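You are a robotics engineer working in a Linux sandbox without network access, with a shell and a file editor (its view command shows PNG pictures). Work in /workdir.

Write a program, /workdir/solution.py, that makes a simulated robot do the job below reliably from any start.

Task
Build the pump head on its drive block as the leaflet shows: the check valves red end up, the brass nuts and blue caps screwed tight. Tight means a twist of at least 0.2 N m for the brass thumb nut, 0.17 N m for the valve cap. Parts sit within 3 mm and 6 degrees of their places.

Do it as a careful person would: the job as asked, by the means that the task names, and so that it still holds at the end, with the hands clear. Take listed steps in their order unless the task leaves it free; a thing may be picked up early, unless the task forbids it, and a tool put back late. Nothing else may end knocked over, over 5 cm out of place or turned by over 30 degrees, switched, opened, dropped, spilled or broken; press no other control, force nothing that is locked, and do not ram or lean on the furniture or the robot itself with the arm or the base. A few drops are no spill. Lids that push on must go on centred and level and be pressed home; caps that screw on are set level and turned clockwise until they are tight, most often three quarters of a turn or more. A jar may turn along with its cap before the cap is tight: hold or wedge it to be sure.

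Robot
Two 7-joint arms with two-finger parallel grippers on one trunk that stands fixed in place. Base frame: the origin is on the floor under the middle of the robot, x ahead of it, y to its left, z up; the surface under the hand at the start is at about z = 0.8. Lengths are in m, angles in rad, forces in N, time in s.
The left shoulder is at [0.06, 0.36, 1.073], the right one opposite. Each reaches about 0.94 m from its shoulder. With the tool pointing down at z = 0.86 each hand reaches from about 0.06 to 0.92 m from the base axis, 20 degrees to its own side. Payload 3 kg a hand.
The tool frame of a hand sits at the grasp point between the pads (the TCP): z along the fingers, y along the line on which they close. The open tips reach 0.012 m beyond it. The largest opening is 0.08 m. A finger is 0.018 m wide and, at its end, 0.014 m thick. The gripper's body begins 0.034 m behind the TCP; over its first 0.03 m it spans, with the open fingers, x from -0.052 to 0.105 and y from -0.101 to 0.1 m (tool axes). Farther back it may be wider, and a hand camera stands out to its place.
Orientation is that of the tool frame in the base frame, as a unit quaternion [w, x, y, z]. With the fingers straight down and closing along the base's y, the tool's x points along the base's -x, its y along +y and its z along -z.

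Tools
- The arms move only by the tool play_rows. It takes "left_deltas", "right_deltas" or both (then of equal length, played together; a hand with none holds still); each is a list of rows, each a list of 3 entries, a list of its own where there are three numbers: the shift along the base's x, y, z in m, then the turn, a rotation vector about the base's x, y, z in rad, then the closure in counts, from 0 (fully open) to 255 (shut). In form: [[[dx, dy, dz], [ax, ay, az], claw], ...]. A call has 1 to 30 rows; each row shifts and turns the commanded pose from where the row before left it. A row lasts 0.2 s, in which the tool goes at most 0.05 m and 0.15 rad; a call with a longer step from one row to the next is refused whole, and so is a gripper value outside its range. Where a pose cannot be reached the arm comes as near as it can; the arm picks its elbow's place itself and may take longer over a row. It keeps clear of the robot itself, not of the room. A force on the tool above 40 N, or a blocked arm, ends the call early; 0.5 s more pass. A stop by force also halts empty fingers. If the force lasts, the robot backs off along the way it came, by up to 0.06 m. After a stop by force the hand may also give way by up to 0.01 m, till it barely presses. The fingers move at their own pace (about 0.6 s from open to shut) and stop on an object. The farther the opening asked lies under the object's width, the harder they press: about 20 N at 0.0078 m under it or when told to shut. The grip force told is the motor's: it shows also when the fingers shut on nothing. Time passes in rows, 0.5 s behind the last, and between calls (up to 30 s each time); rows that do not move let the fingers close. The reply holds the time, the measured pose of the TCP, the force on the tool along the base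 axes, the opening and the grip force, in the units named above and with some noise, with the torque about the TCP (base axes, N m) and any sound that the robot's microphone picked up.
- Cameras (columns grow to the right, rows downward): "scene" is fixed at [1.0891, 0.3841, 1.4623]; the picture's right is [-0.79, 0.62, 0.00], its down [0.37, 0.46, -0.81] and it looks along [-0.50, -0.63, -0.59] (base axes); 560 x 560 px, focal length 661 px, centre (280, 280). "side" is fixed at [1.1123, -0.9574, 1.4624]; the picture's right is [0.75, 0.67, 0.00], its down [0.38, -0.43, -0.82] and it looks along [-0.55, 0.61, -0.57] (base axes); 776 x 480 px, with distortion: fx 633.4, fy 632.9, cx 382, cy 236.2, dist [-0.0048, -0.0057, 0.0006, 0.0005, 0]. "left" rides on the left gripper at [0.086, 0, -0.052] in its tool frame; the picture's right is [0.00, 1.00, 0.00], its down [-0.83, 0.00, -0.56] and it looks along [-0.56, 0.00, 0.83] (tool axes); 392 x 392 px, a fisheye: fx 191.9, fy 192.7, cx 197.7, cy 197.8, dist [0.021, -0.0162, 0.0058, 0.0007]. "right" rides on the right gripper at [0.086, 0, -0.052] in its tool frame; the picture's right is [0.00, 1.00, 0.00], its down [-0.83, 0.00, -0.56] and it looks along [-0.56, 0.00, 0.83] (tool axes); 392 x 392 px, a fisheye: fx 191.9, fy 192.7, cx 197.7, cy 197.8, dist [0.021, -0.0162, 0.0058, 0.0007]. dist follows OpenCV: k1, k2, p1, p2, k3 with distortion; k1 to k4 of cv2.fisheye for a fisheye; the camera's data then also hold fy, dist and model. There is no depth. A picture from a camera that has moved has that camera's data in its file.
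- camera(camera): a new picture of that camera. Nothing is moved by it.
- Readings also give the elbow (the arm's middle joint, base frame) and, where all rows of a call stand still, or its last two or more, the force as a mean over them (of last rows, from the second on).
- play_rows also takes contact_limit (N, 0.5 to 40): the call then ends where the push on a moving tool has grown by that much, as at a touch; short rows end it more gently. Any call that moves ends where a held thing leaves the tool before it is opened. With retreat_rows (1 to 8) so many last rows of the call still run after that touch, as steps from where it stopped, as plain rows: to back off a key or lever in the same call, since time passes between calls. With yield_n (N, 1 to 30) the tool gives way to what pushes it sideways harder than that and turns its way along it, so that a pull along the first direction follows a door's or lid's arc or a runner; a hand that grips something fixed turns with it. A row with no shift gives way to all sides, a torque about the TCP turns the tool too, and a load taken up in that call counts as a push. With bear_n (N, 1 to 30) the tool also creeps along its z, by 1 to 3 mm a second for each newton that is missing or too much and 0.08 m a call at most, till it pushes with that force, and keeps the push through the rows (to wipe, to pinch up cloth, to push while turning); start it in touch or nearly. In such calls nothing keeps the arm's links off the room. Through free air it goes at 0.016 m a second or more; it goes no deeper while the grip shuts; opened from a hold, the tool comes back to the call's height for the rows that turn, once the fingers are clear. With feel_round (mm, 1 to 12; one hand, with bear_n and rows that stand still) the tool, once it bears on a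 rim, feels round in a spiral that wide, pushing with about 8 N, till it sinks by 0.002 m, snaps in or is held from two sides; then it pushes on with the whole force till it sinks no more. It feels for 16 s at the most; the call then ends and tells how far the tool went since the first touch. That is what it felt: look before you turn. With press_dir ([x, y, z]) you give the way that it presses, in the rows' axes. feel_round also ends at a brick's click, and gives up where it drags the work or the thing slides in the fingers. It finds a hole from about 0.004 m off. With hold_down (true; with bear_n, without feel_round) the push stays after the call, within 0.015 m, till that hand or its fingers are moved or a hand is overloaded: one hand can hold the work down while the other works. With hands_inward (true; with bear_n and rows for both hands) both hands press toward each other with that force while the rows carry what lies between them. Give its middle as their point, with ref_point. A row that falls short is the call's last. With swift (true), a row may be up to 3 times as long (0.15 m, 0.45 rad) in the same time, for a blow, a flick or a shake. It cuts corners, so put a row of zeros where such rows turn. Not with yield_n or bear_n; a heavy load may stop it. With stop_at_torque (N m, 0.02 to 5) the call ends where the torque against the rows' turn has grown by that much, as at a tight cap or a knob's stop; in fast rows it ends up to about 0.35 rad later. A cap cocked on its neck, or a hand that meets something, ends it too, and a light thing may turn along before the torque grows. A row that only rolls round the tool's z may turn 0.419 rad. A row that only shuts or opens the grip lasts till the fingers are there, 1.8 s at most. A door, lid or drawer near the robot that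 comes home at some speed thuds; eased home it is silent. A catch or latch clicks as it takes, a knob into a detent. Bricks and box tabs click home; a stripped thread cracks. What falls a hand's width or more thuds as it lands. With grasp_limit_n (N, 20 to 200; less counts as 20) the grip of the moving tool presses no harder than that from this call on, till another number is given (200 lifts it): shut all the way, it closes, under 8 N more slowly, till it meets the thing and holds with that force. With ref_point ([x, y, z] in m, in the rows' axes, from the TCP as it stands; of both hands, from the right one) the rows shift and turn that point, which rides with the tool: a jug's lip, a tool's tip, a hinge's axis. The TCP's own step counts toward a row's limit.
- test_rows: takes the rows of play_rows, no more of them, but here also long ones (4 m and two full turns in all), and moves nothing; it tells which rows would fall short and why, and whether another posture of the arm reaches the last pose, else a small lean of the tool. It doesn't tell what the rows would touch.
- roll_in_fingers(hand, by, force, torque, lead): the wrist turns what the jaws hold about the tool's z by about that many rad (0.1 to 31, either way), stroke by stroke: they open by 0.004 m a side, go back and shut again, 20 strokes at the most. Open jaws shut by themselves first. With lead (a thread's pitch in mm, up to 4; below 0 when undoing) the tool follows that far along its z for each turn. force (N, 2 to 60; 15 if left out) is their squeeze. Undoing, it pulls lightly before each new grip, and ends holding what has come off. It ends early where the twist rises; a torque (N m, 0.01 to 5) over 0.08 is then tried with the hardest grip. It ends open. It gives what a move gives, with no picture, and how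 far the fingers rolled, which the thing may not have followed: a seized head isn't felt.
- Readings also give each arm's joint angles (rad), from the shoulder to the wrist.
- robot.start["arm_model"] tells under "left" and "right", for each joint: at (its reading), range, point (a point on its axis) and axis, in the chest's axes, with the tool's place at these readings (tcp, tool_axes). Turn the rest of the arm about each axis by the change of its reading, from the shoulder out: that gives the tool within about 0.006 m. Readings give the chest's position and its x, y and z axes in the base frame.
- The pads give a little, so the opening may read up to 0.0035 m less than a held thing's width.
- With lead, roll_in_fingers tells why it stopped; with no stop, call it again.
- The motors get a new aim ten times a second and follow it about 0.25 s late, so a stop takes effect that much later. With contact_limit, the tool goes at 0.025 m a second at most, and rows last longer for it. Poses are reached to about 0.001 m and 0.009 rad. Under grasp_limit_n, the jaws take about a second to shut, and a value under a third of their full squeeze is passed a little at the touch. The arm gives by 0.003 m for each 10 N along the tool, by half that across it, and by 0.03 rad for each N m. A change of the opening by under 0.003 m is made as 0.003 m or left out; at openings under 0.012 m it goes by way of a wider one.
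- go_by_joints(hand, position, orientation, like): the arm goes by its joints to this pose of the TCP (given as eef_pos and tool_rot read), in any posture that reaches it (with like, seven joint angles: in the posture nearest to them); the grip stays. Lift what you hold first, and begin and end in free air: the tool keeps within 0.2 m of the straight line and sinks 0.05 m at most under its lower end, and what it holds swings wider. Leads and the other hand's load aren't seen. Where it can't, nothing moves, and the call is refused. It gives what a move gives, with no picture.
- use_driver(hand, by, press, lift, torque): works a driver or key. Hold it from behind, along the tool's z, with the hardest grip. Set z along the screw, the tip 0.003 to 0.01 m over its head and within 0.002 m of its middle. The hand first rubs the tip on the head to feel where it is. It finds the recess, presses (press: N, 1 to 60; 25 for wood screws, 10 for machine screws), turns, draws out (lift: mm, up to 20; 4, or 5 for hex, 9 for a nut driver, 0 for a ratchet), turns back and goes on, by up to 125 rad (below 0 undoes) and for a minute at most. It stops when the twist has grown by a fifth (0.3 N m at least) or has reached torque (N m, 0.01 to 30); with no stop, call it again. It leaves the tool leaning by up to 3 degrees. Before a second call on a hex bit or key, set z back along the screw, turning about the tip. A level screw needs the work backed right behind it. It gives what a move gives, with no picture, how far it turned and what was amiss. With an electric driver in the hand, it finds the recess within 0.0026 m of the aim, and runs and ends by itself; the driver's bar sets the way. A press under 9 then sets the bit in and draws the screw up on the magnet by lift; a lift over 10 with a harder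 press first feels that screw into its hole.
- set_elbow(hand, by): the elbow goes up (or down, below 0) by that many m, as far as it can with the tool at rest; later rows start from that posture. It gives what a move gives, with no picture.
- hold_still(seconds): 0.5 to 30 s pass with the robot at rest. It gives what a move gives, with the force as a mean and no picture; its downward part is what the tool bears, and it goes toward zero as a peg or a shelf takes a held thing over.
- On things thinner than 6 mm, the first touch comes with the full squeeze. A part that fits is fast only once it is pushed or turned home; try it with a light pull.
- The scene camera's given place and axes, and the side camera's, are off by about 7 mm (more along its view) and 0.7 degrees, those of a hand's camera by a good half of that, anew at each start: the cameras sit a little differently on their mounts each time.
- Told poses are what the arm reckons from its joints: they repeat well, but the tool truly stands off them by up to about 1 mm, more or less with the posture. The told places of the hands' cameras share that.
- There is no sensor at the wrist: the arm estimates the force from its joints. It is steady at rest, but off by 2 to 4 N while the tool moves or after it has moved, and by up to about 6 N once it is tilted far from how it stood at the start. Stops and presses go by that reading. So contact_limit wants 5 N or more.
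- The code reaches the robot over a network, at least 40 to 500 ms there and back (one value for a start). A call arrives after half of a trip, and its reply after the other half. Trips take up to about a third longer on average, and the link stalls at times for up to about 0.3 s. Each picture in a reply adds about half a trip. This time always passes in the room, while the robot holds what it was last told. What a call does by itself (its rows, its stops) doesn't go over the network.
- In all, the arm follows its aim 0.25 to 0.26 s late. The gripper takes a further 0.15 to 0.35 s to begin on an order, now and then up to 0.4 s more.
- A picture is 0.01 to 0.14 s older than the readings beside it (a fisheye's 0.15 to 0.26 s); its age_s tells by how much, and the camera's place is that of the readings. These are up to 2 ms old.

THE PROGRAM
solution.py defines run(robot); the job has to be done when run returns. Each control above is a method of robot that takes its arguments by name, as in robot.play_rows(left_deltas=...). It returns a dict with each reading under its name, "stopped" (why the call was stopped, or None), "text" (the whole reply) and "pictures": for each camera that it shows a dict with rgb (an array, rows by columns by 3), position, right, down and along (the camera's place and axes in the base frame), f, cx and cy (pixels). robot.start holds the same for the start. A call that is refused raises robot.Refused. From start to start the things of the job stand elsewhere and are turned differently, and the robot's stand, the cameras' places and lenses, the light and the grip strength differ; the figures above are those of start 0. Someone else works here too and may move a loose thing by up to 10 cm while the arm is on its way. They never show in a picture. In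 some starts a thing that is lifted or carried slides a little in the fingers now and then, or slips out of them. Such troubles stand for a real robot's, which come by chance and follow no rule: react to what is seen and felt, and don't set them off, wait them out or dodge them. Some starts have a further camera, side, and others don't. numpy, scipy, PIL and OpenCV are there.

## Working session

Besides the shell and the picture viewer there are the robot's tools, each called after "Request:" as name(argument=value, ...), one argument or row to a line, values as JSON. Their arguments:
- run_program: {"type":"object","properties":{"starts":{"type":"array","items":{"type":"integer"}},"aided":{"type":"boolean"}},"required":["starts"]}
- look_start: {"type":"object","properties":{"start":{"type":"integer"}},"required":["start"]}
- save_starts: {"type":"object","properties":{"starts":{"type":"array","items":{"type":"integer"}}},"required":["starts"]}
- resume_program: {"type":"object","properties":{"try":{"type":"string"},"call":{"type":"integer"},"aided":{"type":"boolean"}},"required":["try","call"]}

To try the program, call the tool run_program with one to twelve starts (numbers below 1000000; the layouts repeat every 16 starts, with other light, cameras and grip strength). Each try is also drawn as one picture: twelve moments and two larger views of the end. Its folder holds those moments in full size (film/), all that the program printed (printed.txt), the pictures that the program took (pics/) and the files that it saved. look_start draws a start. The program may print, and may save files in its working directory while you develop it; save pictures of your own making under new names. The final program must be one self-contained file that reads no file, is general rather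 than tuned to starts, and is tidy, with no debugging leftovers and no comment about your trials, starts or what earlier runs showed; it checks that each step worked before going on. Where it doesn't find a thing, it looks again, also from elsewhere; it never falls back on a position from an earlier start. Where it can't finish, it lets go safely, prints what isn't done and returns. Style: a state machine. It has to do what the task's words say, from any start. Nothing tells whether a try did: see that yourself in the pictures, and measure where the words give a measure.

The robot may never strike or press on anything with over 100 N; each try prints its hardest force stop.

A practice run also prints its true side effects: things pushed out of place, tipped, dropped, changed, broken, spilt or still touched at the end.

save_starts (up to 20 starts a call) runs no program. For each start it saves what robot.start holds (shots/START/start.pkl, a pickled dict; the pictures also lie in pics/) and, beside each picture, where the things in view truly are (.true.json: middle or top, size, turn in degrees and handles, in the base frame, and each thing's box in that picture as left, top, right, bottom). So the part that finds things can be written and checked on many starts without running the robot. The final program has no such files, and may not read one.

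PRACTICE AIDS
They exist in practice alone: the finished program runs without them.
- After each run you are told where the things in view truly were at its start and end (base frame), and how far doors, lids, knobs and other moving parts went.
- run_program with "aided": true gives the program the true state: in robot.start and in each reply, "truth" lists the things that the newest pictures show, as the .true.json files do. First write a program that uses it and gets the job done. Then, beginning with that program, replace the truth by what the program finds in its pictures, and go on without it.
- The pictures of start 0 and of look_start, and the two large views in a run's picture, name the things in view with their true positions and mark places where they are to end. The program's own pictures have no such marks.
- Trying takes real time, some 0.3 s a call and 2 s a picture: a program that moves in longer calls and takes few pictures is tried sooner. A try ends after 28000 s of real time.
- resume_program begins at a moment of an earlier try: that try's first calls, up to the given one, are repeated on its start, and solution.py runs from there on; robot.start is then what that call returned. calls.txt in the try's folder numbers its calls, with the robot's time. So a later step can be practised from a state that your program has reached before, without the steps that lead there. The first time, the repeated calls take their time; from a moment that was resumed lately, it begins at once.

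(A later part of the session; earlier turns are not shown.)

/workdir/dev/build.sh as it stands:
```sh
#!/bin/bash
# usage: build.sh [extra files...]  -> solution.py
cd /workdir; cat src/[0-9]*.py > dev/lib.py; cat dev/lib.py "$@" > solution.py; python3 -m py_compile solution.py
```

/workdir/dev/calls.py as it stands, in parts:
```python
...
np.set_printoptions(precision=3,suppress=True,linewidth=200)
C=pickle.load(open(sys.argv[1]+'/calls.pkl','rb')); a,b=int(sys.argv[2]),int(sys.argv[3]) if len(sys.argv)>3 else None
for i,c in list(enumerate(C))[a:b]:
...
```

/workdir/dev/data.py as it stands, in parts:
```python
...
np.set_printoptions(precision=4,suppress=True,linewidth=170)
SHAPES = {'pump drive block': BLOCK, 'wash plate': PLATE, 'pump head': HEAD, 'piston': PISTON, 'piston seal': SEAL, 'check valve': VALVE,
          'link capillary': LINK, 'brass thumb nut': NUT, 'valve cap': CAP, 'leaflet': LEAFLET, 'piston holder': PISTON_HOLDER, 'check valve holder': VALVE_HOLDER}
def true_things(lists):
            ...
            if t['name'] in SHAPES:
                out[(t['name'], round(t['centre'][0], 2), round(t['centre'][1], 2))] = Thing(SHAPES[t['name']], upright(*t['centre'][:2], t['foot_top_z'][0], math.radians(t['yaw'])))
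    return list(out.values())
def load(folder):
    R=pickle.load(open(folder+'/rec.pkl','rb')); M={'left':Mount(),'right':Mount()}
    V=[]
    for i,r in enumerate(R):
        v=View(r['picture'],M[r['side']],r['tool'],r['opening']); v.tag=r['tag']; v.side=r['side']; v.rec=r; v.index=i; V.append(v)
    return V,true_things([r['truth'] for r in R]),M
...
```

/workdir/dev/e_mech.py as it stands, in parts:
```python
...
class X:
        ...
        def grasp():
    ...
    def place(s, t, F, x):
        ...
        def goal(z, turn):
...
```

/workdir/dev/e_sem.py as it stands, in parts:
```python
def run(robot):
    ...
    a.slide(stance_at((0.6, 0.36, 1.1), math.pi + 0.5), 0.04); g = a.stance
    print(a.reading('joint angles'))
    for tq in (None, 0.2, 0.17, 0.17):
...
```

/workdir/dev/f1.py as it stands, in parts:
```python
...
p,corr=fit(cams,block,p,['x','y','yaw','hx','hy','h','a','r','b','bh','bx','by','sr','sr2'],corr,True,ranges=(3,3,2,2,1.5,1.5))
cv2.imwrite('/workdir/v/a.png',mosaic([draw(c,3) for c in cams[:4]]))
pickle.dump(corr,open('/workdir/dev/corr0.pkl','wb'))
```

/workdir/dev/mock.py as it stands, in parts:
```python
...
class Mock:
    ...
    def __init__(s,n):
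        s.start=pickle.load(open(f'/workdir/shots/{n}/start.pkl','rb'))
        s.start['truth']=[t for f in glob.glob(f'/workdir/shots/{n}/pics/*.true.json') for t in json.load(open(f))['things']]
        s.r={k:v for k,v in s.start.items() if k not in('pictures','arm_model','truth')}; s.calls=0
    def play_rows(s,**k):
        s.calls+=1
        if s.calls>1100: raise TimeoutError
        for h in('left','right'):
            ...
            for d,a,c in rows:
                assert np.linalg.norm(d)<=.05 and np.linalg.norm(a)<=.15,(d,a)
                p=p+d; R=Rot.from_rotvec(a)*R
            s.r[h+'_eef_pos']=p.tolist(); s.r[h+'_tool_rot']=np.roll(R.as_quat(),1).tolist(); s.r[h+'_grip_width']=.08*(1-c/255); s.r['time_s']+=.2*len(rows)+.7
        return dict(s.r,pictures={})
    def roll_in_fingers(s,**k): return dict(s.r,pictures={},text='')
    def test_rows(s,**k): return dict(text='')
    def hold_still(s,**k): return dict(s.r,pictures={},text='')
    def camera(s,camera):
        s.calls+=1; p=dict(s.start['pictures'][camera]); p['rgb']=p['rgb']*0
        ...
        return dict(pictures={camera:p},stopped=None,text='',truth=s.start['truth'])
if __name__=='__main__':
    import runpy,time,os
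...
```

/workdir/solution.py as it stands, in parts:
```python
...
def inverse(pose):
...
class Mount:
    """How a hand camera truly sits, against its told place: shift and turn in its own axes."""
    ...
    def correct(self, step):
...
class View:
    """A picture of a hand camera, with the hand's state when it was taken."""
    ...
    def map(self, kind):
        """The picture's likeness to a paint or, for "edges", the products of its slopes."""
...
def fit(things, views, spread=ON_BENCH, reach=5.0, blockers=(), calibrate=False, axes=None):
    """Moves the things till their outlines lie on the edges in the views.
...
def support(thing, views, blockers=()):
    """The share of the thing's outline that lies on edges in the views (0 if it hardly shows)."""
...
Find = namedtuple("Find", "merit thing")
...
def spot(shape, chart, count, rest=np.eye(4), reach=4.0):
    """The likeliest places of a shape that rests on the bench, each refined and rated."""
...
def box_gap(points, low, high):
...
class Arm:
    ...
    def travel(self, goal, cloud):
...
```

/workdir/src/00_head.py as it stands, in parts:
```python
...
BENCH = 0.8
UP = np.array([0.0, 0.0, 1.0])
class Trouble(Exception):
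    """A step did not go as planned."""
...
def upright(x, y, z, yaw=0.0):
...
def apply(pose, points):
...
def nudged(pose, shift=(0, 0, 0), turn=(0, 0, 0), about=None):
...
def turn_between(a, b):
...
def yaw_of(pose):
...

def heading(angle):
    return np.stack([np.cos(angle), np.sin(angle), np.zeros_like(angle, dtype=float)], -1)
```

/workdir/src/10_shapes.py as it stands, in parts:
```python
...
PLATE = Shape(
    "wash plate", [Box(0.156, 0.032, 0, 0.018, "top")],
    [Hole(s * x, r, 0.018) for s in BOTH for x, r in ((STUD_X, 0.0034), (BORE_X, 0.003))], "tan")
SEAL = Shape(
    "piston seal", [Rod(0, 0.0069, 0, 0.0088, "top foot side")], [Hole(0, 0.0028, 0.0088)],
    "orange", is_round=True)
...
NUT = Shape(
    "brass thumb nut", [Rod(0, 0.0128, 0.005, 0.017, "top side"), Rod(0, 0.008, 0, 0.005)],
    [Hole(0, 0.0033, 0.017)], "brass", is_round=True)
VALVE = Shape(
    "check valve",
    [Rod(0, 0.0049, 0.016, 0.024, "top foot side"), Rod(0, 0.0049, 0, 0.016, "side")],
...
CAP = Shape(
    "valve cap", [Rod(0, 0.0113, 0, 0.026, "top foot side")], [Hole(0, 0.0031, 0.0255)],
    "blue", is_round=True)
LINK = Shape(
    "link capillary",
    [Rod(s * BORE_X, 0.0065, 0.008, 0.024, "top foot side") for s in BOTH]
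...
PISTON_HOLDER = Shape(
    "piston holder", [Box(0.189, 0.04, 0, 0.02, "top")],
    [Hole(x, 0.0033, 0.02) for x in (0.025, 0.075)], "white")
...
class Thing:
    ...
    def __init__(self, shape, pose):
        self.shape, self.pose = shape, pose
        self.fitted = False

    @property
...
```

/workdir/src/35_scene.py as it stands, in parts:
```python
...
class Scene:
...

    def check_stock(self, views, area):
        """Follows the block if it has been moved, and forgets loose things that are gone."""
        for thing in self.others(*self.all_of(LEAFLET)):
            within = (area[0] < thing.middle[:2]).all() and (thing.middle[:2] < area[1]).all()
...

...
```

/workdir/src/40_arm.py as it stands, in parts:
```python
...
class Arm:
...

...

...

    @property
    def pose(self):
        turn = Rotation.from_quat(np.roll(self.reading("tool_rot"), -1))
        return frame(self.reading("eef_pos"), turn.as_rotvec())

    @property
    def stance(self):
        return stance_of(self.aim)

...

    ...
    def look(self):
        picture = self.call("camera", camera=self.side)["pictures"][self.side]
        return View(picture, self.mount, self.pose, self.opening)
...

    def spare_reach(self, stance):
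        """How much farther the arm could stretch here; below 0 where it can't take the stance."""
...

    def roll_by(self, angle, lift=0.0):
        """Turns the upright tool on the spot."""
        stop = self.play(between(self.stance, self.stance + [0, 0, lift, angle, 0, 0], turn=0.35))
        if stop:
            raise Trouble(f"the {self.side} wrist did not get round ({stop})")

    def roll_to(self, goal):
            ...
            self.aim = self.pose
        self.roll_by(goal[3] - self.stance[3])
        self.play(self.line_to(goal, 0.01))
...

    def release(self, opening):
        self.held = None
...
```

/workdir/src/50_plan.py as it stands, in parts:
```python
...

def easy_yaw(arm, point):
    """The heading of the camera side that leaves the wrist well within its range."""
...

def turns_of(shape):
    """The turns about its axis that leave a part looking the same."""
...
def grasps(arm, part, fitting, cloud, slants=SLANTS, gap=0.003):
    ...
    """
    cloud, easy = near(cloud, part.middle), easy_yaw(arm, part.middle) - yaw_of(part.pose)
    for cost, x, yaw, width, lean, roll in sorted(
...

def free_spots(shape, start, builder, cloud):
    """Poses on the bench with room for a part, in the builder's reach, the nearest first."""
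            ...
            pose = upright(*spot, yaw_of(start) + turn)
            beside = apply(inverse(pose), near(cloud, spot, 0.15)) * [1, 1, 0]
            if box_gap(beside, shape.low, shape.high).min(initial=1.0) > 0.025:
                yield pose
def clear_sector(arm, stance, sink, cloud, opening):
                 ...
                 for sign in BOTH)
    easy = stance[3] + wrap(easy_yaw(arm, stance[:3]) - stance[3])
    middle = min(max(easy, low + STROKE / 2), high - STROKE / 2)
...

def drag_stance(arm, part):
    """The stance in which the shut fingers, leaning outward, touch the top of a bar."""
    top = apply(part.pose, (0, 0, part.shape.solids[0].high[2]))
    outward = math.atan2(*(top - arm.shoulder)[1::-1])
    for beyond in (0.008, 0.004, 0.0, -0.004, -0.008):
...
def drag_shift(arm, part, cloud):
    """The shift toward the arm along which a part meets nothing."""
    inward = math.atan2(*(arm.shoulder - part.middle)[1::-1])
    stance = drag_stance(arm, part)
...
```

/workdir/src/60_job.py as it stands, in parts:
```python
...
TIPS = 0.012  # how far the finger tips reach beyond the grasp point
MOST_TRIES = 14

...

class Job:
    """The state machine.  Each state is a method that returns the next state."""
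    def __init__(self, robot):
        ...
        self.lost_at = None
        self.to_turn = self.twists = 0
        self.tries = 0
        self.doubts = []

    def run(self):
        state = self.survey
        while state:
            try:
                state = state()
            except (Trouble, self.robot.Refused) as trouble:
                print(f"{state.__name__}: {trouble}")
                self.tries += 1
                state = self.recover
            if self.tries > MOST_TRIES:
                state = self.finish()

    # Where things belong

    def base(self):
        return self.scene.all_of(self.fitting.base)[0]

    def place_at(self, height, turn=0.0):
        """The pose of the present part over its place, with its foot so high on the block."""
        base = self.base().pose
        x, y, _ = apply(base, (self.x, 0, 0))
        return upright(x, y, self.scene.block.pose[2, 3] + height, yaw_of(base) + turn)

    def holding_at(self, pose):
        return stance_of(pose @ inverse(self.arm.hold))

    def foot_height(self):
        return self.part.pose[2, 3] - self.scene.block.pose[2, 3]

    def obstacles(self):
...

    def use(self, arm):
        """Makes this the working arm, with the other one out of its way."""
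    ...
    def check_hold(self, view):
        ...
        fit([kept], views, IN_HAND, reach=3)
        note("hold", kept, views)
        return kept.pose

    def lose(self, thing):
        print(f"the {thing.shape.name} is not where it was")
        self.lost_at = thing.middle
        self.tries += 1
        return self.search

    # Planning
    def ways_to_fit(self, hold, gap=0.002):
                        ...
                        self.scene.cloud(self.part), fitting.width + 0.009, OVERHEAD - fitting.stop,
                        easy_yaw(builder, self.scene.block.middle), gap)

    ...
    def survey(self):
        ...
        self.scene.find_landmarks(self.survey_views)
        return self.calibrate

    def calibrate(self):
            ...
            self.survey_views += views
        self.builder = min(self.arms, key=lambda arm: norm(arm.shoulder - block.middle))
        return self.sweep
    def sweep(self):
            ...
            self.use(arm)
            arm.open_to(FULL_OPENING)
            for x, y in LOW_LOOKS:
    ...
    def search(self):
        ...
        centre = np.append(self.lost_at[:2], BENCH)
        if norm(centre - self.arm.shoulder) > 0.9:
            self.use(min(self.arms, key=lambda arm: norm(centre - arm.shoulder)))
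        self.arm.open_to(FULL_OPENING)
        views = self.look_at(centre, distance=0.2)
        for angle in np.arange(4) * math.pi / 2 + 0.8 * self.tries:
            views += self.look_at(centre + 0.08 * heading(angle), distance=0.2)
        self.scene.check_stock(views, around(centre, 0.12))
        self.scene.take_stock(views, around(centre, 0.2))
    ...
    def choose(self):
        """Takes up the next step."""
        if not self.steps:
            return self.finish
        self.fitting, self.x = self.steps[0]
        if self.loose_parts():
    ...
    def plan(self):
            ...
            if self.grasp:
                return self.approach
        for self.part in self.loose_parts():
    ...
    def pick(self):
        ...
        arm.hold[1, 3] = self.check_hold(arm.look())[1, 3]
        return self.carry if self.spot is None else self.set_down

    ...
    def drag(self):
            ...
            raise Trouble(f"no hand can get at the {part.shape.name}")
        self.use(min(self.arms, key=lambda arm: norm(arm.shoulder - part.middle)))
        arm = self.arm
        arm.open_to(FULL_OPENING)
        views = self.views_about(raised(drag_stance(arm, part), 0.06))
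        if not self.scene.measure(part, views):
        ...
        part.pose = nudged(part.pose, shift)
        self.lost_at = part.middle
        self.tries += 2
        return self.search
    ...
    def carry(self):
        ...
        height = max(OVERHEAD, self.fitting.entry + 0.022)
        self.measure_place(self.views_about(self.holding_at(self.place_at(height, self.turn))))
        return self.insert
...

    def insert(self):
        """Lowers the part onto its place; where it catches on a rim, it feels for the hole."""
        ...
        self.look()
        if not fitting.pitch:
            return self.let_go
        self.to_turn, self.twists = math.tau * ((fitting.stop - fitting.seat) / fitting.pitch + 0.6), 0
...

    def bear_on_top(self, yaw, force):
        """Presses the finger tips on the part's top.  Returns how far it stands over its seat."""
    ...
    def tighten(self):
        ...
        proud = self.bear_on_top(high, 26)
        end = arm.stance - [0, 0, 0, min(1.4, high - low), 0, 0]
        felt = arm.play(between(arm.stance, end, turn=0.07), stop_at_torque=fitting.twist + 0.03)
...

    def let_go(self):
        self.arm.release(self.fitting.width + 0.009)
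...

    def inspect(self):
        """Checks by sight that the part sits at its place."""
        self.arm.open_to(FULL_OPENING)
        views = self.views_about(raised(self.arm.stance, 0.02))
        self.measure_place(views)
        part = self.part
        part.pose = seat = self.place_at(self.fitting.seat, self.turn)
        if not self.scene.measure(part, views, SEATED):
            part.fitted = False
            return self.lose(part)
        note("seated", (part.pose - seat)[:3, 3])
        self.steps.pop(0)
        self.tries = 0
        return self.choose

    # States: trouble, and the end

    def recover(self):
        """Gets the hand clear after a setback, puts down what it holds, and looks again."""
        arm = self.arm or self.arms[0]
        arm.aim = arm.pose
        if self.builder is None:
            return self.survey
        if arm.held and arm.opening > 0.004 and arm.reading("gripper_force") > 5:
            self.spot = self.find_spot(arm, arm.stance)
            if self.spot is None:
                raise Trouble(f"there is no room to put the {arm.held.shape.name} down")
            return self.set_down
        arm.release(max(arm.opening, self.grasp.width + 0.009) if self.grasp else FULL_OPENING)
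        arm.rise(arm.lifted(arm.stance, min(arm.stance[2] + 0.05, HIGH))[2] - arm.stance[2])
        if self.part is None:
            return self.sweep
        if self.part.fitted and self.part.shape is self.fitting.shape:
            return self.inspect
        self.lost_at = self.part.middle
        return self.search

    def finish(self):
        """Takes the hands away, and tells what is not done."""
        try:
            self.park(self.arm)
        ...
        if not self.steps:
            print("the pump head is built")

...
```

```bash
cd /workdir && python3 - <<'E'
p='src/40_arm.py'; s=open(p).read()
s=s.replace('''    def spare_reach(self''','''    def easy_yaw(self, point):
        """The heading of the camera side with which the wrist is in the middle of its range."""
        return bearing(point, self.shoulder) - sum(self.roll_range) / 2

    def turn_to(self, yaw):
        """How far the upright tool has to turn to a heading, the way round that the wrist allows."""
        easy = self.easy_yaw(self.stance[:3])
        return wrap(yaw - easy) - wrap(self.stance[3] - easy)

    def spare_reach(self''')
s=s.replace("self.roll_by(goal[3] - self.stance[3])","self.roll_by(self.turn_to(goal[3]))")
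s=s.replace('''    def roll_by(self, angle, lift=0.0):
        """Turns the upright tool on the spot."""
        stop = self.play(between(self.stance, self.stance + [0, 0, lift, angle, 0, 0], turn=0.35))
        if stop:
            raise Trouble(f"the {self.side} wrist did not get round ({stop})")
''','''    def roll_by(self, angle, lift=0.0, step=0.35, **options):
        """Turns the upright tool on the spot.  Tells whether a twist stopped it."""
        stop = self.play(between(self.stance, self.stance + [0, 0, lift, angle, 0, 0], turn=step), **options)
        if stop and not options:
            raise Trouble(f"the {self.side} wrist did not get round ({stop})")
        return bool(stop) and "torque" in stop
''')
s=s.replace('''    def release(self''','''    def open_wide(self, cloud):
        """Opens the fingers all the way, at a height where they have the room."""
        if self.claw:
            by = next((by for by in np.arange(0, 0.2, 0.01)
                       if self.room(raised(self.stance, by), cloud, FULL_OPENING)[0] > 0.005), 0.2)
            if by:
                self.rise(by)
            self.open_to(FULL_OPENING)

    def release(self''')
s=s.replace('''    @property
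    def push(self)''','''    @property
    def grips(self):
        """Whether the fingers press on something between them."""
        return self.opening > 0.004 and self.reading("gripper_force") > 5

    @property
    def push(self)''')
open(p,'w').write(s)

p='src/00_head.py'; s=open(p).read()
s=s.replace('''def heading(angle):''','''def bearing(start, end):
    return math.atan2(end[1] - start[1], end[0] - start[0])


def heading(angle):''')
open(p,'w').write(s)

p='src/50_plan.py'; s=open(p).read()
a=s.index('def easy_yaw('); b=s.index('def turns_of(')
s=s[:a]+s[b:]
s=s.replace("easy_yaw(arm, part.middle)","arm.easy_yaw(part.middle)").replace("easy_yaw(arm, stance[:3])","arm.easy_yaw(stance[:3])")
s=s.replace("math.atan2(*(top - arm.shoulder)[1::-1])","bearing(arm.shoulder, top)").replace("math.atan2(*(arm.shoulder - part.middle)[1::-1])","bearing(part.middle, arm.shoulder)")
open(p,'w').write(s)

p='src/35_scene.py'; s=open(p).read()
s=s.replace('''    def check_stock(self, views, area):''','''    def check_stock(self, views, area, held=None):''').replace("self.others(*self.all_of(LEAFLET)):","self.others(held, *self.all_of(LEAFLET)):")
open(p,'w').write(s)

p='src/60_job.py'; s=open(p).read()
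s=s.replace("easy_yaw(builder, self.scene.block.middle)","builder.easy_yaw(self.scene.block.middle)")
s=s.replace("math.atan2(*(top - arm.shoulder)[1::-1])","bearing(arm.shoulder, top)")
s=s.replace("self.arm.open_to(FULL_OPENING)","self.arm.open_wide(self.obstacles())").replace("arm.open_to(FULL_OPENING)","arm.open_wide(self.obstacles())")
s=s.replace('''            if self.tries > MOST_TRIES:
                state = self.finish()
''','''            if state and self.tries > MOST_TRIES:
                state = self.finish
''')
s=s.replace('''        if norm(centre - self.arm.shoulder) > 0.9:
            self.use(min(self.arms, key=lambda arm: norm(centre - arm.shoulder)))
        self.arm.open_wide(self.obstacles())
''','''        if not self.arm.held:
            if norm(centre - self.arm.shoulder) > 0.9:
                self.use(self.nearest_arm(centre))
            self.arm.open_wide(self.obstacles())
''')
s=s.replace("self.scene.check_stock(views, around(centre, 0.12))","self.scene.check_stock(views, around(centre, 0.12), self.arm.held)")
s=s.replace("self.builder = min(self.arms, key=lambda arm: norm(arm.shoulder - block.middle))","self.builder = self.nearest_arm(block.middle)")
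s=s.replace("self.use(min(self.arms, key=lambda arm: norm(arm.shoulder - part.middle)))","self.use(self.nearest_arm(part.middle))")
s=s.replace('''    def use(self, arm):''','''    def nearest_arm(self, point):
        return min(self.arms, key=lambda arm: norm(arm.shoulder - point))

    def use(self, arm):''')
s=s.replace('''        """Takes up the next step."""
        if not self.steps:
            return self.finish
''','''        """Goes on with the present step, or takes up the next."""
        if not self.steps:
            return self.finish
        if self.arm.held:
            return self.carry
        if self.part and self.part.fitted:
            return self.inspect
''')
a=s.index('        self.measure_place(self.views_about(self.holding_at('); b=s.index('    def insert(self)')
s=s[:a]+'''        views = self.views_about(self.holding_at(self.place_at(height, self.turn)))
        return self.insert if self.measure_place(views) else self.lose(self.scene.block)

    def measure_place(self, views):
        """Refines the poses of the block and of the part that the present one sits on."""
        if not self.scene.measure(self.scene.block, views):
            return False
        if self.base().fitted:
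            self.scene.measure(self.base(), views, ON_BLOCK)
        return True

'''+s[b:]
a=s.index('        if not fitting.pitch:\n            return self.let_go'); b=s.index('    def bear_on_top(')
s=s[:a]+'''        self.twists = 0
        return self.screw if fitting.pitch else self.let_go

    def screw(self):
        """Turns the part down its thread, stroke by stroke, and half a turn against its seat."""
        arm, fitting, part = self.arm, self.fitting, self.part
        opening, gripped = fitting.width + 0.007, arm.held is part
        arm.held, part.fitted = None, True
        x, y, z = arm.pose[:3, 3] if gripped else apply(part.pose, (0, 0, fitting.grip))
        lowest = self.place_at(fitting.seat)[2, 3] + fitting.grip
        drop = fitting.stop - fitting.seat if gripped else max(0.0, z - lowest)
        to_turn = math.tau * (drop / fitting.pitch + 0.6)
        low, high = clear_sector(arm, stance_at((x, y, z), arm.stance[3]), drop, self.scene.cloud(part), opening)
        note("sector", low, high, x, y, z)
        if high - low < 0.4:
            raise Trouble(f"the hand has no room to turn the {part.shape.name}")
        while to_turn > 0:
            if not gripped:
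                arm.open_to(opening)
                arm.roll_to(stance_at((x, y, z), high))
                arm.open_to(0)
                if abs(arm.opening - fitting.width) > 0.0035:
                    raise Trouble(f"the {part.shape.name} is not on its thread")
            angle = np.clip(-arm.turn_to(low), 0, max(to_turn, 0.5))
            sink = np.clip(z - lowest, 0, fitting.pitch * angle / math.tau)
            arm.roll_by(-angle, -sink)
            gripped, z, to_turn = False, z - sink, to_turn - angle
            note("stroke", arm.push)
        part.pose = upright(x, y, lowest - fitting.grip)
        arm.open_to(opening)
        return self.tighten

'''+s[b:]
a=s.index('        end = arm.stance - [0, 0, 0, min(1.4'); b=s.index('    def let_go(')
s=s[:a]+'''        end = max(low, high - 1.4)
        felt = arm.roll_by(arm.turn_to(end), step=0.07, stop_at_torque=fitting.twist + 0.03)
        note("twist", proud, arm.push, felt)
        if felt:
            arm.press(26)
            arm.roll_by(arm.turn_to(end), step=0.07)
        note("twisted", arm.push)
        arm.rise(0.02)
        self.twists += 1
        self.part.pose = nudged(self.part.pose, proud * UP)
        self.part.tight = felt and proud < 0.0015
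        if self.part.tight or self.twists == MOST_TWISTS:
            return self.inspect
        return self.screw

'''+s[b:]
a=s.index('    def inspect(self)')
s=s[:a]+'''    def inspect(self):
        """Checks by sight that the part sits at its place."""
        self.use(self.builder)
        arm, fitting, part = self.arm, self.fitting, self.part
        arm.open_wide(self.obstacles())
        over = self.place_at(fitting.seat + fitting.grip + 0.05)[:3, 3]
        views = self.views_about(stance_at(over, arm.stance[3]))
        if not self.measure_place(views):
            return self.lose(self.scene.block)
        part.pose = seat = self.place_at(fitting.seat, self.turn)
        if not self.scene.measure(part, views, SEATED):
            part.fitted = False
            return self.lose(part)
        note("seated", (part.pose - seat)[:3, 3])
        if fitting.pitch and not part.tight and self.twists < MOST_TWISTS:
            return self.screw
        self.steps.pop(0)
        self.part, self.tries = None, 0
        return self.choose

    # States: trouble, and the end

    def recover(self):
        """Gets the hand clear after a setback, puts down what it holds, and looks again."""
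        for arm in self.arms:
            arm.aim = arm.pose
        if self.builder is None:
            return self.survey
        arm = self.arm
        if arm.held and arm.grips:
            self.spot = self.find_spot(arm, arm.stance)
            if self.spot is None:
                raise Trouble(f"there is no room to put the {arm.held.shape.name} down")
            return self.set_down
        self.back_off()
        if self.part is None:
            return self.sweep
        self.lost_at = self.part.middle
        return self.search

    def back_off(self):
        """Lets go of what the fingers grip, and lifts the hand."""
        arm = self.arm
        arm.held = None
        if arm.grips:
            arm.open_to(arm.opening + 0.009)
        arm.rise(arm.lifted(arm.stance, min(arm.stance[2] + 0.05, HIGH))[2] - arm.stance[2])

    def finish(self):
        """Takes the hands away, and tells what is not done."""
        arm = self.arm = self.arm or self.arms[0]
        try:
            if arm.held and arm.grips:
                arm.feel_toward(raised(arm.stance, BENCH - arm.lowest_point(arm.stance)))
            self.back_off()
            self.park(arm)
        except (Trouble, self.robot.Refused) as trouble:
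            print(f"finish: {trouble}")
        for fitting, _ in self.steps:
            print(f"not done: a {fitting.shape.name} is not fitted")
        for thing in self.scene.all_of(NUT) + self.scene.all_of(CAP):
            if thing.fitted and not thing.tight:
                print(f"not done: a {thing.shape.name} was not felt to be tight")
        if not self.steps:
            print("all parts are fitted")


def run(robot):
    Job(robot).run()
'''
s=s.replace("        self.to_turn = self.twists = 0\n        self.tries = 0\n        self.doubts = []\n","        self.tries = self.twists = 0\n").replace("MOST_TRIES = 14","MOST_TRIES, MOST_TWISTS = 14, 4")
s=s.replace('''        note("hold", kept, views)
        return kept.pose
''','''        note("hold", kept, views)
        merit, slid = find_slide(self.part.shape, arm.hold, views)
        note("slide", merit, slid, kept, views)
        moved = norm(apply(slid.pose, slid.shape.cloud) - kept.cloud()).max()
        if merit > support(kept, views) + 0.12 and moved > 0.0015:
            arm.hold = slid.pose
            raise Trouble(f"the {self.part.shape.name} has slid in the fingers")
        return kept.pose
''')
s=s.replace('''class Job:''','''def find_slide(shape, hold, views):
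    """The pose between the pads that best explains the views of a part that may have slid."""
    finds = []
    for x, z, turn in grid_of((-0.004, 0, 0.004), (0, 0.004), (-0.2, 0, 0.2)):
        thing = Thing(shape, nudged(hold, (x, 0, z), (0, turn, 0), PAD * UP))
        fit([thing], views, SLID)
        finds.append(Find(support(thing, views), thing))
    return ranked(finds)[0]


class Job:''')
open(p,'w').write(s)
p='src/10_shapes.py'; s=open(p).read()
s=s.replace("        self.fitted = False\n","        self.fitted = self.tight = False\n")
open(p,'w').write(s)
E
cat > dev/rec.py <<'E'


import pickle, traceback, time as _time
np.set_printoptions(precision=4, suppress=True, linewidth=160)
REC, CALLS, LOG = [], [], []
_look, _call = Arm.look, Arm.call
def _rec_call(self, control, **arguments):
    reply = _call(self, control, **arguments)
    CALLS.append(dict(side=self.side, control=control, args=arguments, aim=self.aim.copy(), pose=self.pose,
                      held=(self.held.shape.name, self.hold.copy()) if self.held else None,
                      reply={k: v for k, v in reply.items() if k not in ('pictures',)}, tag=getattr(Arm, 'tag', '')))
    if control == 'camera':
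        picture = dict(reply["pictures"][self.side])
        picture['rgb'] = cv2.imencode('.png', np.ascontiguousarray(picture['rgb']), [cv2.IMWRITE_PNG_COMPRESSION, 1])[1]
        REC.append(dict(side=self.side, picture=picture, tool=self.pose, opening=self.opening, tag=getattr(Arm, 'tag', ''),
                    truth=reply.get('truth'), mount=self.mount.error.copy(), time=self.readings['time_s'], call=len(CALLS),
                    held=(self.held.shape.name, self.hold.copy()) if self.held else None,
                    q=self.reading('joint angles'), elbow=self.reading('elbow')))
    return reply
def _rec_look(self, *a, **k):
    view = _look(self, *a, **k); view.index = len(REC) - 1
    return view
Arm.look, Arm.call = _rec_look, _rec_call
def save_rec():
    for i in range(0, len(REC), 80): pickle.dump(REC[i:i + 80], open(f'rec{i // 80}.pkl', 'wb'))
    pickle.dump(CALLS, open('calls.pkl', 'wb')); open('log.txt', 'w').write('\n'.join(LOG) + '\n')

SHAPES = {'pump drive block': BLOCK, 'wash plate': PLATE, 'pump head': HEAD, 'piston': PISTON, 'piston seal': SEAL, 'check valve': VALVE,
          'link capillary': LINK, 'brass thumb nut': NUT, 'valve cap': CAP, 'leaflet': LEAFLET, 'piston holder': PISTON_HOLDER, 'check valve holder': VALVE_HOLDER}
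def true_things(lists):
    out = {}
    for L in lists:
        for t in L or []:
            if t['name'] in SHAPES:
                out[(t['name'], round(t['centre'][0], 2), round(t['centre'][1], 2))] = Thing(SHAPES[t['name']], upright(*t['centre'][:2], t['foot_top_z'][0], math.radians(t['yaw'])))
    return list(out.values())

def _truth_of(thing):
    T = [t for t in (CALLS[-1]['reply'].get('truth') or [] if CALLS else []) if SHAPES.get(t['name']) is thing.shape]
    if not T: return ''
    t = min(T, key=lambda t: norm(np.subtract(t['centre'], thing.middle)))
    return f"<true {((np.subtract(t['centre'], thing.middle)) * 1e3).round(1)} z{t['foot_top_z'][0]} yaw{t['yaw']:.0f} tilt{t['tilt']}>"
def _fmt(x):
    if isinstance(x, Thing): return f"{x.shape.name}@{x.pose[:3, 3]}/{math.degrees(yaw_of(x.pose)):.1f}"
    if isinstance(x, Shape): return x.name
    if isinstance(x, View): return f"#{x.index}"
    if isinstance(x, Find): return f"{x.merit:.2f}{x.thing.middle[:2].round(3)}"
    if isinstance(x, list): return '[' + ' '.join(map(_fmt, x[:6])) + ']'
    if isinstance(x, float): return f'{x:.4f}'
    return str(x)
JOB = [None]
def log(*a): LOG.append(f"{len(CALLS):4d} " + ' '.join(map(_fmt, a)))
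def note(kind, *a):
    j = JOB[0]
    if kind == 'measure':
        thing, found, merit, views = a
        log('  measure', thing.shape, ((found.pose - thing.pose)[:3, 3] * 1e3).round(1), f'merit {merit:.2f}', views[-4:], _truth_of(found))
    elif kind == 'hold':
        kept, views = a
        log('  hold', ((kept.pose - j.arm.hold)[:3, 3] * 1e3).round(2), f'sup {support(kept, views):.2f}', f'w {j.arm.opening}', views, _truth_of(j.part))
    elif kind == 'slide':
        merit, slid, kept, views = a
        log('    slide', f'{merit:.2f}', ((slid.middle - kept.middle) * 1e3).round(1), np.degrees(turn_between(kept.pose, slid.pose)).round(1))
    elif kind in ('between', 'over'):
        log('  ' + kind, f'sup {support(a[0], [a[1]], j.scene.things):.2f}', a[1], _truth_of(a[0]))
    elif kind == 'calibrate':
        log('  calibrate', *a, [(m.error * 1e3).round(1) for m in {v.mount for v in a[2]}], _truth_of(a[1]))
    else: log('  ' + kind, *a, _truth_of(j.part) if j.part else '')
_print = print
def print(*a, **k): log('!!', *a); _print(len(CALLS), *a, **k)
def _wrap(name):
    f = getattr(Job, name)
    def g(self):
        Arm.tag = name; JOB[0] = self
        extra = ''
        if name in ('approach', 'set_down') and self.grasp: extra = f"{self.grasp.arm.side} {self.grasp.stance.round(3)} spot {None if self.spot is None else self.spot[:2, 3].round(3)}"
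        log(name.upper(), f"t{self.arms[0].readings['time_s']:.0f}", self.part or '', extra)
        return f(self)
    g.__name__ = name; setattr(Job, name, g)
for _n in STATES if 'STATES' in globals() else [n for n in 'survey calibrate sweep search plan approach pick set_down drag carry insert screw tighten let_go push_home inspect recover finish review stand_up'.split() if hasattr(Job, n)]: _wrap(_n)
_run = run
def run(robot):
    try:
        _run(robot)
    finally:
        save_rec()
E
python3 - <<'E'
p='/workdir/dev/data.py'; s=open(p).read()
s=s.replace('''def load(folder):
    R=pickle.load(open(folder+'/rec.pkl','rb'));''','''def records(folder):
    R=[r for f in sorted(glob.glob(folder+'/rec*.pkl')) for r in pickle.load(open(f,'rb'))]
    return R
def view_of(r,mount=None):
    p=dict(r['picture'])
    if p['rgb'].ndim<3: p['rgb']=cv2.imdecode(p['rgb'],cv2.IMREAD_COLOR)
    if mount is None: mount=Mount(); mount.correct(r['mount'])
    v=View(p,mount,r['tool'],r['opening']); v.tag=r['tag']; v.side=r['side']; v.rec=r; return v
def load(folder):
    R=records(folder);''')
s=s.replace("v=View(r['picture'],M[r['side']],r['tool'],r['opening']); v.tag=r['tag']; v.side=r['side']; v.rec=r; v.index=i","v=view_of(r,M[r['side']]); v.index=i")
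open(p,'w').write(s)
p='/workdir/dev/mock.py'; s=open(p).read()
s=s.replace("s.calls=0\n","s.calls=0; s.job=None\n").replace("s.calls>1100","s.calls>2200")
s=s.replace("assert np.linalg.norm(d)<=.05 and np.linalg.norm(a)<=.15,(d,a)","assert np.linalg.norm(d)<=.05 and (np.linalg.norm(a)<=.15 or np.linalg.norm(a)<=.41 and np.linalg.norm(a[:2])<.02),(d,a)")
s=s.replace('''s.r[h+'_grip_width']=.08*(1-c/255); s.r['time_s']+=.2*len(rows)+.7
        return dict(s.r,pictures={})''','''s.r[h+'_grip_width']=.08*(1-c/255); s.r['time_s']+=.2*len(rows)+.7
            j=s.job(); s.r[h+'_gripper_force']=0
            if c==255 and j.part and j.grasp: s.r[h+'_grip_width']=j.grasp.width; s.r[h+'_gripper_force']=20
            s.r[h+'_force']=[0,0,40 if sys._getframe(3).f_code.co_name=='press' else 0]
        return dict(s.r,pictures={},text='',stopped='the torque' if 'stop_at_torque' in k else None)
    def set_elbow(s,**k): return dict(s.r,pictures={},text='')''')
s=s.replace("def test_rows(s,**k): return dict(text='')","def test_rows(s,**k): return dict(text='every row is in reach')")
open(p,'w').write(s)
E
cat > dev/blind.py <<'E'
"""mock run of the motion logic: vision always agrees"""
import sys,os,time,io,contextlib,importlib.util,numpy as np
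sys.path.insert(0,'/workdir/dev'); from mock import Mock
os.makedirs('/tmp/mock',exist_ok=True); os.chdir('/tmp/mock')
spec=importlib.util.spec_from_file_location('sol','/workdir/solution.py'); S=importlib.util.module_from_spec(spec); spec.loader.exec_module(S)
S.fit=lambda *a,**k:None; S.support=S.rating=lambda *a,**k:1.0; S.Job.check_hold=lambda s,v:s.arm.hold; S.save_rec=lambda:None
S.Scene.measure=lambda *a,**k:True; S.Scene.calibrate=lambda *a,**k:True; S.Scene.take_stock=S.Scene.check_stock=lambda *a,**k:None
S.note=lambda k,*a: S.log('  ',k,*a) if k=='sector' else None
for n in map(int,sys.argv[1:]):
    m=Mock(n); m.job=lambda:S.JOB[0]; t=time.time(); out=io.StringIO()
    def landmarks(s,views):
        s.things=S.true_things([m.start['truth']])
        if not s.all_of(S.LEAFLET): s.things.append(S.Thing(S.LEAFLET,S.upright(.974,.408,.8,-1.57)))
    S.Scene.find_landmarks=landmarks
    with contextlib.redirect_stdout(out):
        try: S.run(m)
        except TimeoutError: print('TIMEOUT')
    L=out.getvalue().splitlines()
    print(n,'calls',m.calls,'sim',round(m.r['time_s']),'cpu',round(time.time()-t,1),'pics',len(S.REC),'setdowns',sum('SET_DOWN' in l for l in S.LOG),'sectors',[round(float(l.split()[3])-float(l.split()[2]),1) for l in S.LOG if 'sector' in l])
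    for l in L[:7]: print('    ',l[:170],flush=True)
    open(f'/tmp/mock/log{n}.txt','w').write('\n'.join(S.LOG))
    S.REC.clear(); S.CALLS.clear(); S.LOG.clear()
E
dev/build.sh dev/rec.py; export OMP_NUM_THREADS=1; timeout 500 python3 dev/blind.py 0 2
```

```text
0 calls 1077 sim 1338 cpu 9.1 pics 268 setdowns 0 sectors [3.0, 3.0, 3.0, 3.0, 3.0, 3.0, 3.0, 3.0, 3.0, 3.0, 3.0, 3.0, 3.0, 3.0, 3.0]
     459 tighten: the right hand could not press as it should
     503 tighten: the right hand could not press as it should
     547 tighten: the right hand could not press as it should
     591 tighten: the right hand could not press as it should
     635 tighten: the right hand could not press as it should
     679 tighten: the right hand could not press as it should
     723 tighten: the right hand could not press as it should
2 calls 464 sim 589 cpu 9.7 pics 209 setdowns 0 sectors []
     224 drag: there is no room to draw the wash plate nearer
     241 drag: there is no room to draw the wash plate nearer
     258 drag: there is no room to draw the wash plate nearer
     275 drag: there is no room to draw the wash plate nearer
     292 drag: there is no room to draw the wash plate nearer
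     309 drag: there is no room to draw the wash plate nearer
     326 drag: there is no room to draw the wash plate nearer
```

```bash
cd /workdir && python3 - <<'E'
p='/workdir/dev/mock.py'; s=open(p).read()
s=s.replace("40 if sys._getframe(3).f_code.co_name=='press' else 0","40 if sys._getframe(4).f_code.co_name=='press' else 0")
open(p,'w').write(s)
E
cat > dev/top.py <<'E'
"""top view of a layout from its truth"""
import sys; sys.path.insert(0,'/workdir/dev')
from data import *
def top(things,name,extra=()):
    K=700; im=np.full((int(1.5*K),int(1.0*K),3),255,np.uint8)
    f=lambda p:(int((p[0]-.15)*K),int((.75-p[1])*K))
    for sy in (.36,-.36):
        for r in (.80,.92): cv2.circle(im,f((.06,sy)),int(r*K),(200,200,200))
    for t in things:
        for p in t.cloud(): cv2.circle(im,f(p),1,(120,120,120) if t.shape is LEAFLET else (0,0,0),-1)
        cv2.putText(im,t.shape.name.split()[-1],f(t.middle+[.015,.015,0]),0,.4,(0,0,255))
    return im
if __name__=='__main__':
    ims=[top(true_things([json.load(open(f))['things'] for f in glob.glob(f'/workdir/shots/{n}/pics/*.true.json')]),n) for n in sys.argv[1:]]
    cv2.imwrite('/workdir/v/a.png',np.hstack(ims))
E
export OMP_NUM_THREADS=1; python3 dev/top.py 2; timeout 500 python3 dev/blind.py 0 1 3 4
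```

```text
0 calls 1454 sim 2032 cpu 8.1 pics 237 setdowns 0 sectors [3.0, 3.0, 3.0, 3.0, 3.0, 3.0, 3.0, 3.0, 3.0, 3.0, 3.0, 3.0, 3.0, 3.0, 3.0, 3.0]
     1454 not done: a brass thumb nut was not felt to be tight
     1454 not done: a brass thumb nut was not felt to be tight
     1454 not done: a valve cap was not felt to be tight
     1454 not done: a valve cap was not felt to be tight
     1454 all parts are fitted
1 calls 1518 sim 2142 cpu 118.0 pics 255 setdowns 3 sectors [3.0, 3.0, 3.0, 3.0, 3.0, 3.0, 3.0, 3.0, 3.0, 3.0, 3.0, 3.0, 3.0, 3.0, 3.0, 3.0]
     1518 not done: a brass thumb nut was not felt to be tight
     1518 not done: a brass thumb nut was not felt to be tight
     1518 not done: a valve cap was not felt to be tight
     1518 not done: a valve cap was not felt to be tight
     1518 all parts are fitted
```

View /workdir/v/a.png

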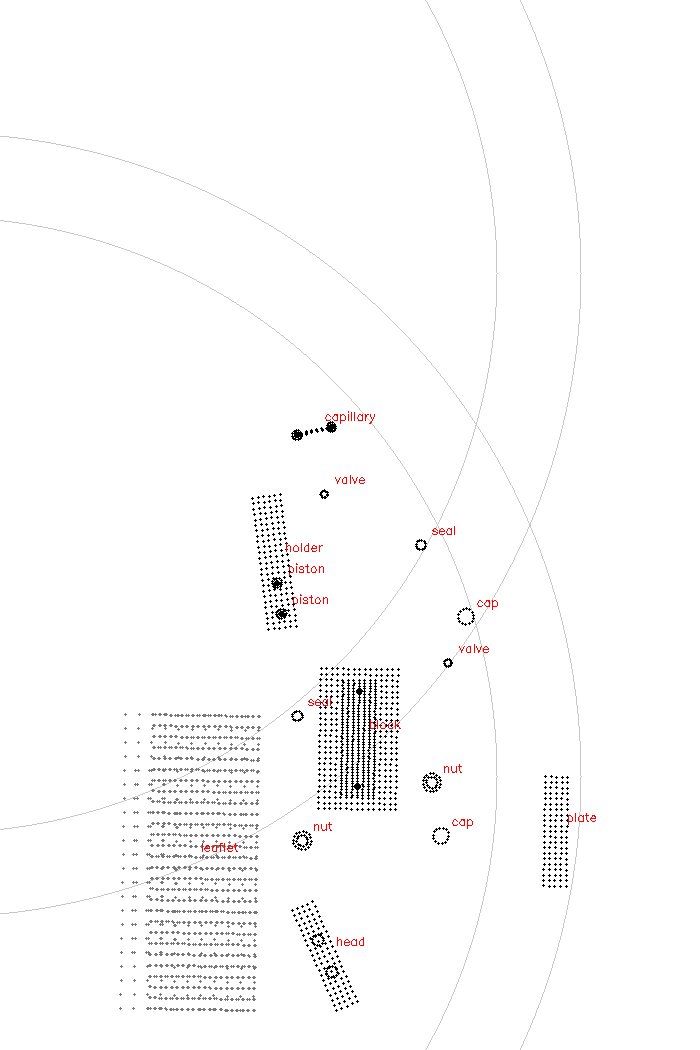

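```bash
cd /workdir && python3 - <<'E'
p='/workdir/src/50_plan.py'; s=open(p).read()
a=s.index('def drag_stance(')
s=s[:a]+'''def touching(arm, point):
    """The least leaning stance in which the shut finger tips touch a point from above."""
    outward = bearing(arm.shoulder, point)
    for lean in np.arange(0.3, 0.91, 0.05):
        stance = stance_at(point - 0.002 * heading(outward) + 0.015 * UP, outward, lean)
        if min(arm.spare_reach(raised(stance, by)) for by in (-0.004, 0.06)) > 0.002:
            return stance
    return None


def drag_way(arm, part, cloud):
    """The stances that draw a bar toward the arm by its top, so that nothing is in the way."""
    top = apply(part.pose, (0, 0, part.shape.solids[0].high[2]))
    inward = bearing(top, arm.shoulder)
    for length, beyond, turn in grid_of((0.09, 0.07, 0.05), (0.008, 0), (0, 0.3, -0.3, 0.6, -0.6)):
        shifts = np.linspace(0, length, 10)[:, None] * heading(inward + turn)
        way = [touching(arm, top - beyond * heading(inward) + shift) for shift in shifts]
        if all(stance is not None and arm.room(stance, cloud, 0.0)[0] > 0.004
               and side_gap(part.shape, nudged(part.pose, shift), cloud) > 0.012
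               for stance, shift in zip(way, shifts)):
            return way
    raise Trouble(f"the {part.shape.name} cannot be drawn nearer")
'''
s=s.replace('''def free_spots(''','''def side_gap(shape, pose, cloud):
    """The room around a shape that stands on the bench."""
    return box_gap(apply(inverse(pose), cloud) * [1, 1, 0], shape.low, shape.high).min(initial=1.0)


def free_spots(''')
s=s.replace('''            beside = apply(inverse(pose), near(cloud, spot, 0.15)) * [1, 1, 0]
            if box_gap(beside, shape.low, shape.high).min(initial=1.0) > 0.025:''','''            if side_gap(shape, pose, near(cloud, spot, 0.15)) > 0.025:''')
open(p,'w').write(s)
p='/workdir/src/60_job.py'; s=open(p).read()
a=s.index('        views = self.views_about(raised(drag_stance('); b=s.index('        self.lost_at = part.middle\n        self.tries += 2')
s=s[:a]+'''        cloud = self.scene.cloud(part)
        views = self.views_about(raised(drag_way(arm, part, cloud)[0], 0.06))
        if not self.scene.measure(part, views):
            return self.lose(part)
        first, *way = drag_way(arm, part, cloud)
        arm.open_to(0)
        arm.travel(raised(first, 0.015), self.obstacles())
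        arm.press(12)
        sunk = arm.stance[2] - first[2]
        note("drag", first, way[-1], sunk, arm.push)
        arm.play([raised(stance, sunk) for stance in way for _ in range(2)])
        note("dragged", arm.push)
        arm.rise(0.04)
        part.pose = nudged(part.pose, (way[-1] - first)[:3])
'''+s[b:]
open(p,'w').write(s)
p='/workdir/dev/mock.py'; s=open(p).read()
s=s.replace("stopped='the torque'","stopped='the torque'").replace("def hold_still","def hold_still")
s=s.replace("40 if sys._getframe(4).f_code.co_name=='press' else 0]","40 if sys._getframe(4).f_code.co_name=='press' else 0]\n            if s.r[h+'_force'][2]: s.r[h+'_eef_pos'][2]-=.006")
open(p,'w').write(s)
E
cat > dev/plans.py <<'E'
"""plans every part of a layout on its own, and the routes for it"""
import sys,os,time,importlib.util,numpy as np,math
sys.path.insert(0,'/workdir/dev'); from mock import Mock
spec=importlib.util.spec_from_file_location('sol','/workdir/solution.py'); S=importlib.util.module_from_spec(spec); spec.loader.exec_module(S)
S.note=lambda *a:None
def setup(n):
    m=Mock(n%16); j=S.Job(m); j.scene.things=S.true_things([m.start['truth']]); j.arm=j.arms[0]
    if not j.scene.all_of(S.LEAFLET): j.scene.things.append(S.Thing(S.LEAFLET,S.upright(.974,.408,.8,-1.57)))
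    j.builder=j.nearest_arm(j.scene.block.middle)
    return j
def plan_all(j,limit=99):
    out=[]
    while j.steps:
        j.part=None; j.choose(); t=time.time(); st=j.plan(); t=time.time()-t; g=j.grasp; p=j.part
        r=min(S.norm((p.middle-a.shoulder)[:2]) for a in j.arms); name=f"{p.shape.name.split()[-1]}({p.middle[0]:.2f},{p.middle[1]:.2f},r{r:.2f})"+(f' {t:.0f}s' if t>2 else '')
        if st.__name__!='approach': out.append(f"**{name} {st.__name__}"+('(nospot)' if g else ''))
        elif j.spot is not None: out.append(f"{name} {g.arm.side[0]} l{g.stance[4]:.2f}"+(f" ROLL{g.stance[5]:.2f}" if g.stance[5] else '')+f"->({j.spot[0,3]:.2f},{j.spot[1,3]:.2f})")
        elif g.stance[4]: out.append(f"{name} direct l{g.stance[4]:.2f}")
        p.pose=j.place_at(j.fitting.seat); p.fitted=True; j.steps.pop(0)
    return out
if __name__=='__main__':
  for n in map(int,sys.argv[1:]):
    j=setup(n); t0=time.time(); out=plan_all(j)
    print(n,f'{time.time()-t0:.0f}s','; '.join(out),flush=True)
E
dev/build.sh dev/rec.py; export OMP_NUM_THREADS=1; python3 dev/top.py 1 3; timeout 200 python3 -c "
import sys,cProfile,pstats; sys.path.insert(0,'dev'); import plans
j=plans.setup(1); cProfile.run('print(plans.plan_all(j))','/tmp/p'); pstats.Stats('/tmp/p').sort_stats('cumtime').print_stats(14)" | cut -c1-400
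```

```text
['seal(0.93,-0.23,r0.88) 136s r l-0.58->(0.82,-0.30)', 'seal(0.90,0.04,r0.90) l l0.70->(0.74,0.00)', 'cap(0.90,0.14,r0.87) l l-0.48->(0.74,0.00)']
Tue Dec 29 02:16:29 2026    /tmp/p

         68936484 function calls (68936476 primitive calls) in 137.197 seconds

   Ordered by: cumulative time
   List reduced from 246 to 14 due to restriction <14>

   ncalls  tottime  percall  cumtime  percall filename:lineno(function)
        1    0.000    0.000  137.197  137.197 {built-in method builtins.exec}
        1    0.000    0.000  137.197  137.197 <string>:1(<module>)
        1    0.000    0.000  137.197  137.197 /workdir/dev/plans.py:11(plan_all)
       13    0.000    0.000  137.195   10.553 /workdir/solution.py:1964(g)
       13    0.000    0.000  137.195   10.553 /workdir/solution.py:1614(plan)
        5    0.015    0.003  136.073   27.215 /workdir/solution.py:1515(find_spot)
     1471    0.007    0.000  131.927    0.090 {built-in method builtins.next}
    21199    0.066    0.000  124.995    0.006 {built-in method builtins.all}
      464    0.135    0.000  114.954    0.248 /workdir/solution.py:1113(clear_ways)
    83991    7.374    0.000   97.671    0.001 /workdir/solution.py:1015(room)
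    75352    0.166    0.000   78.972    0.001 /workdir/solution.py:1120(<genexpr>)
   240291   12.228    0.000   50.921    0.000 /workdir/solution.py:900(box_gap)
  4858909   43.853    0.000   43.853    0.000 {method 'reduce' of 'numpy.ufunc' objects}
   298613   14.803    0.000   39.969    0.000 /workdir/solution.py:980(posture)
```

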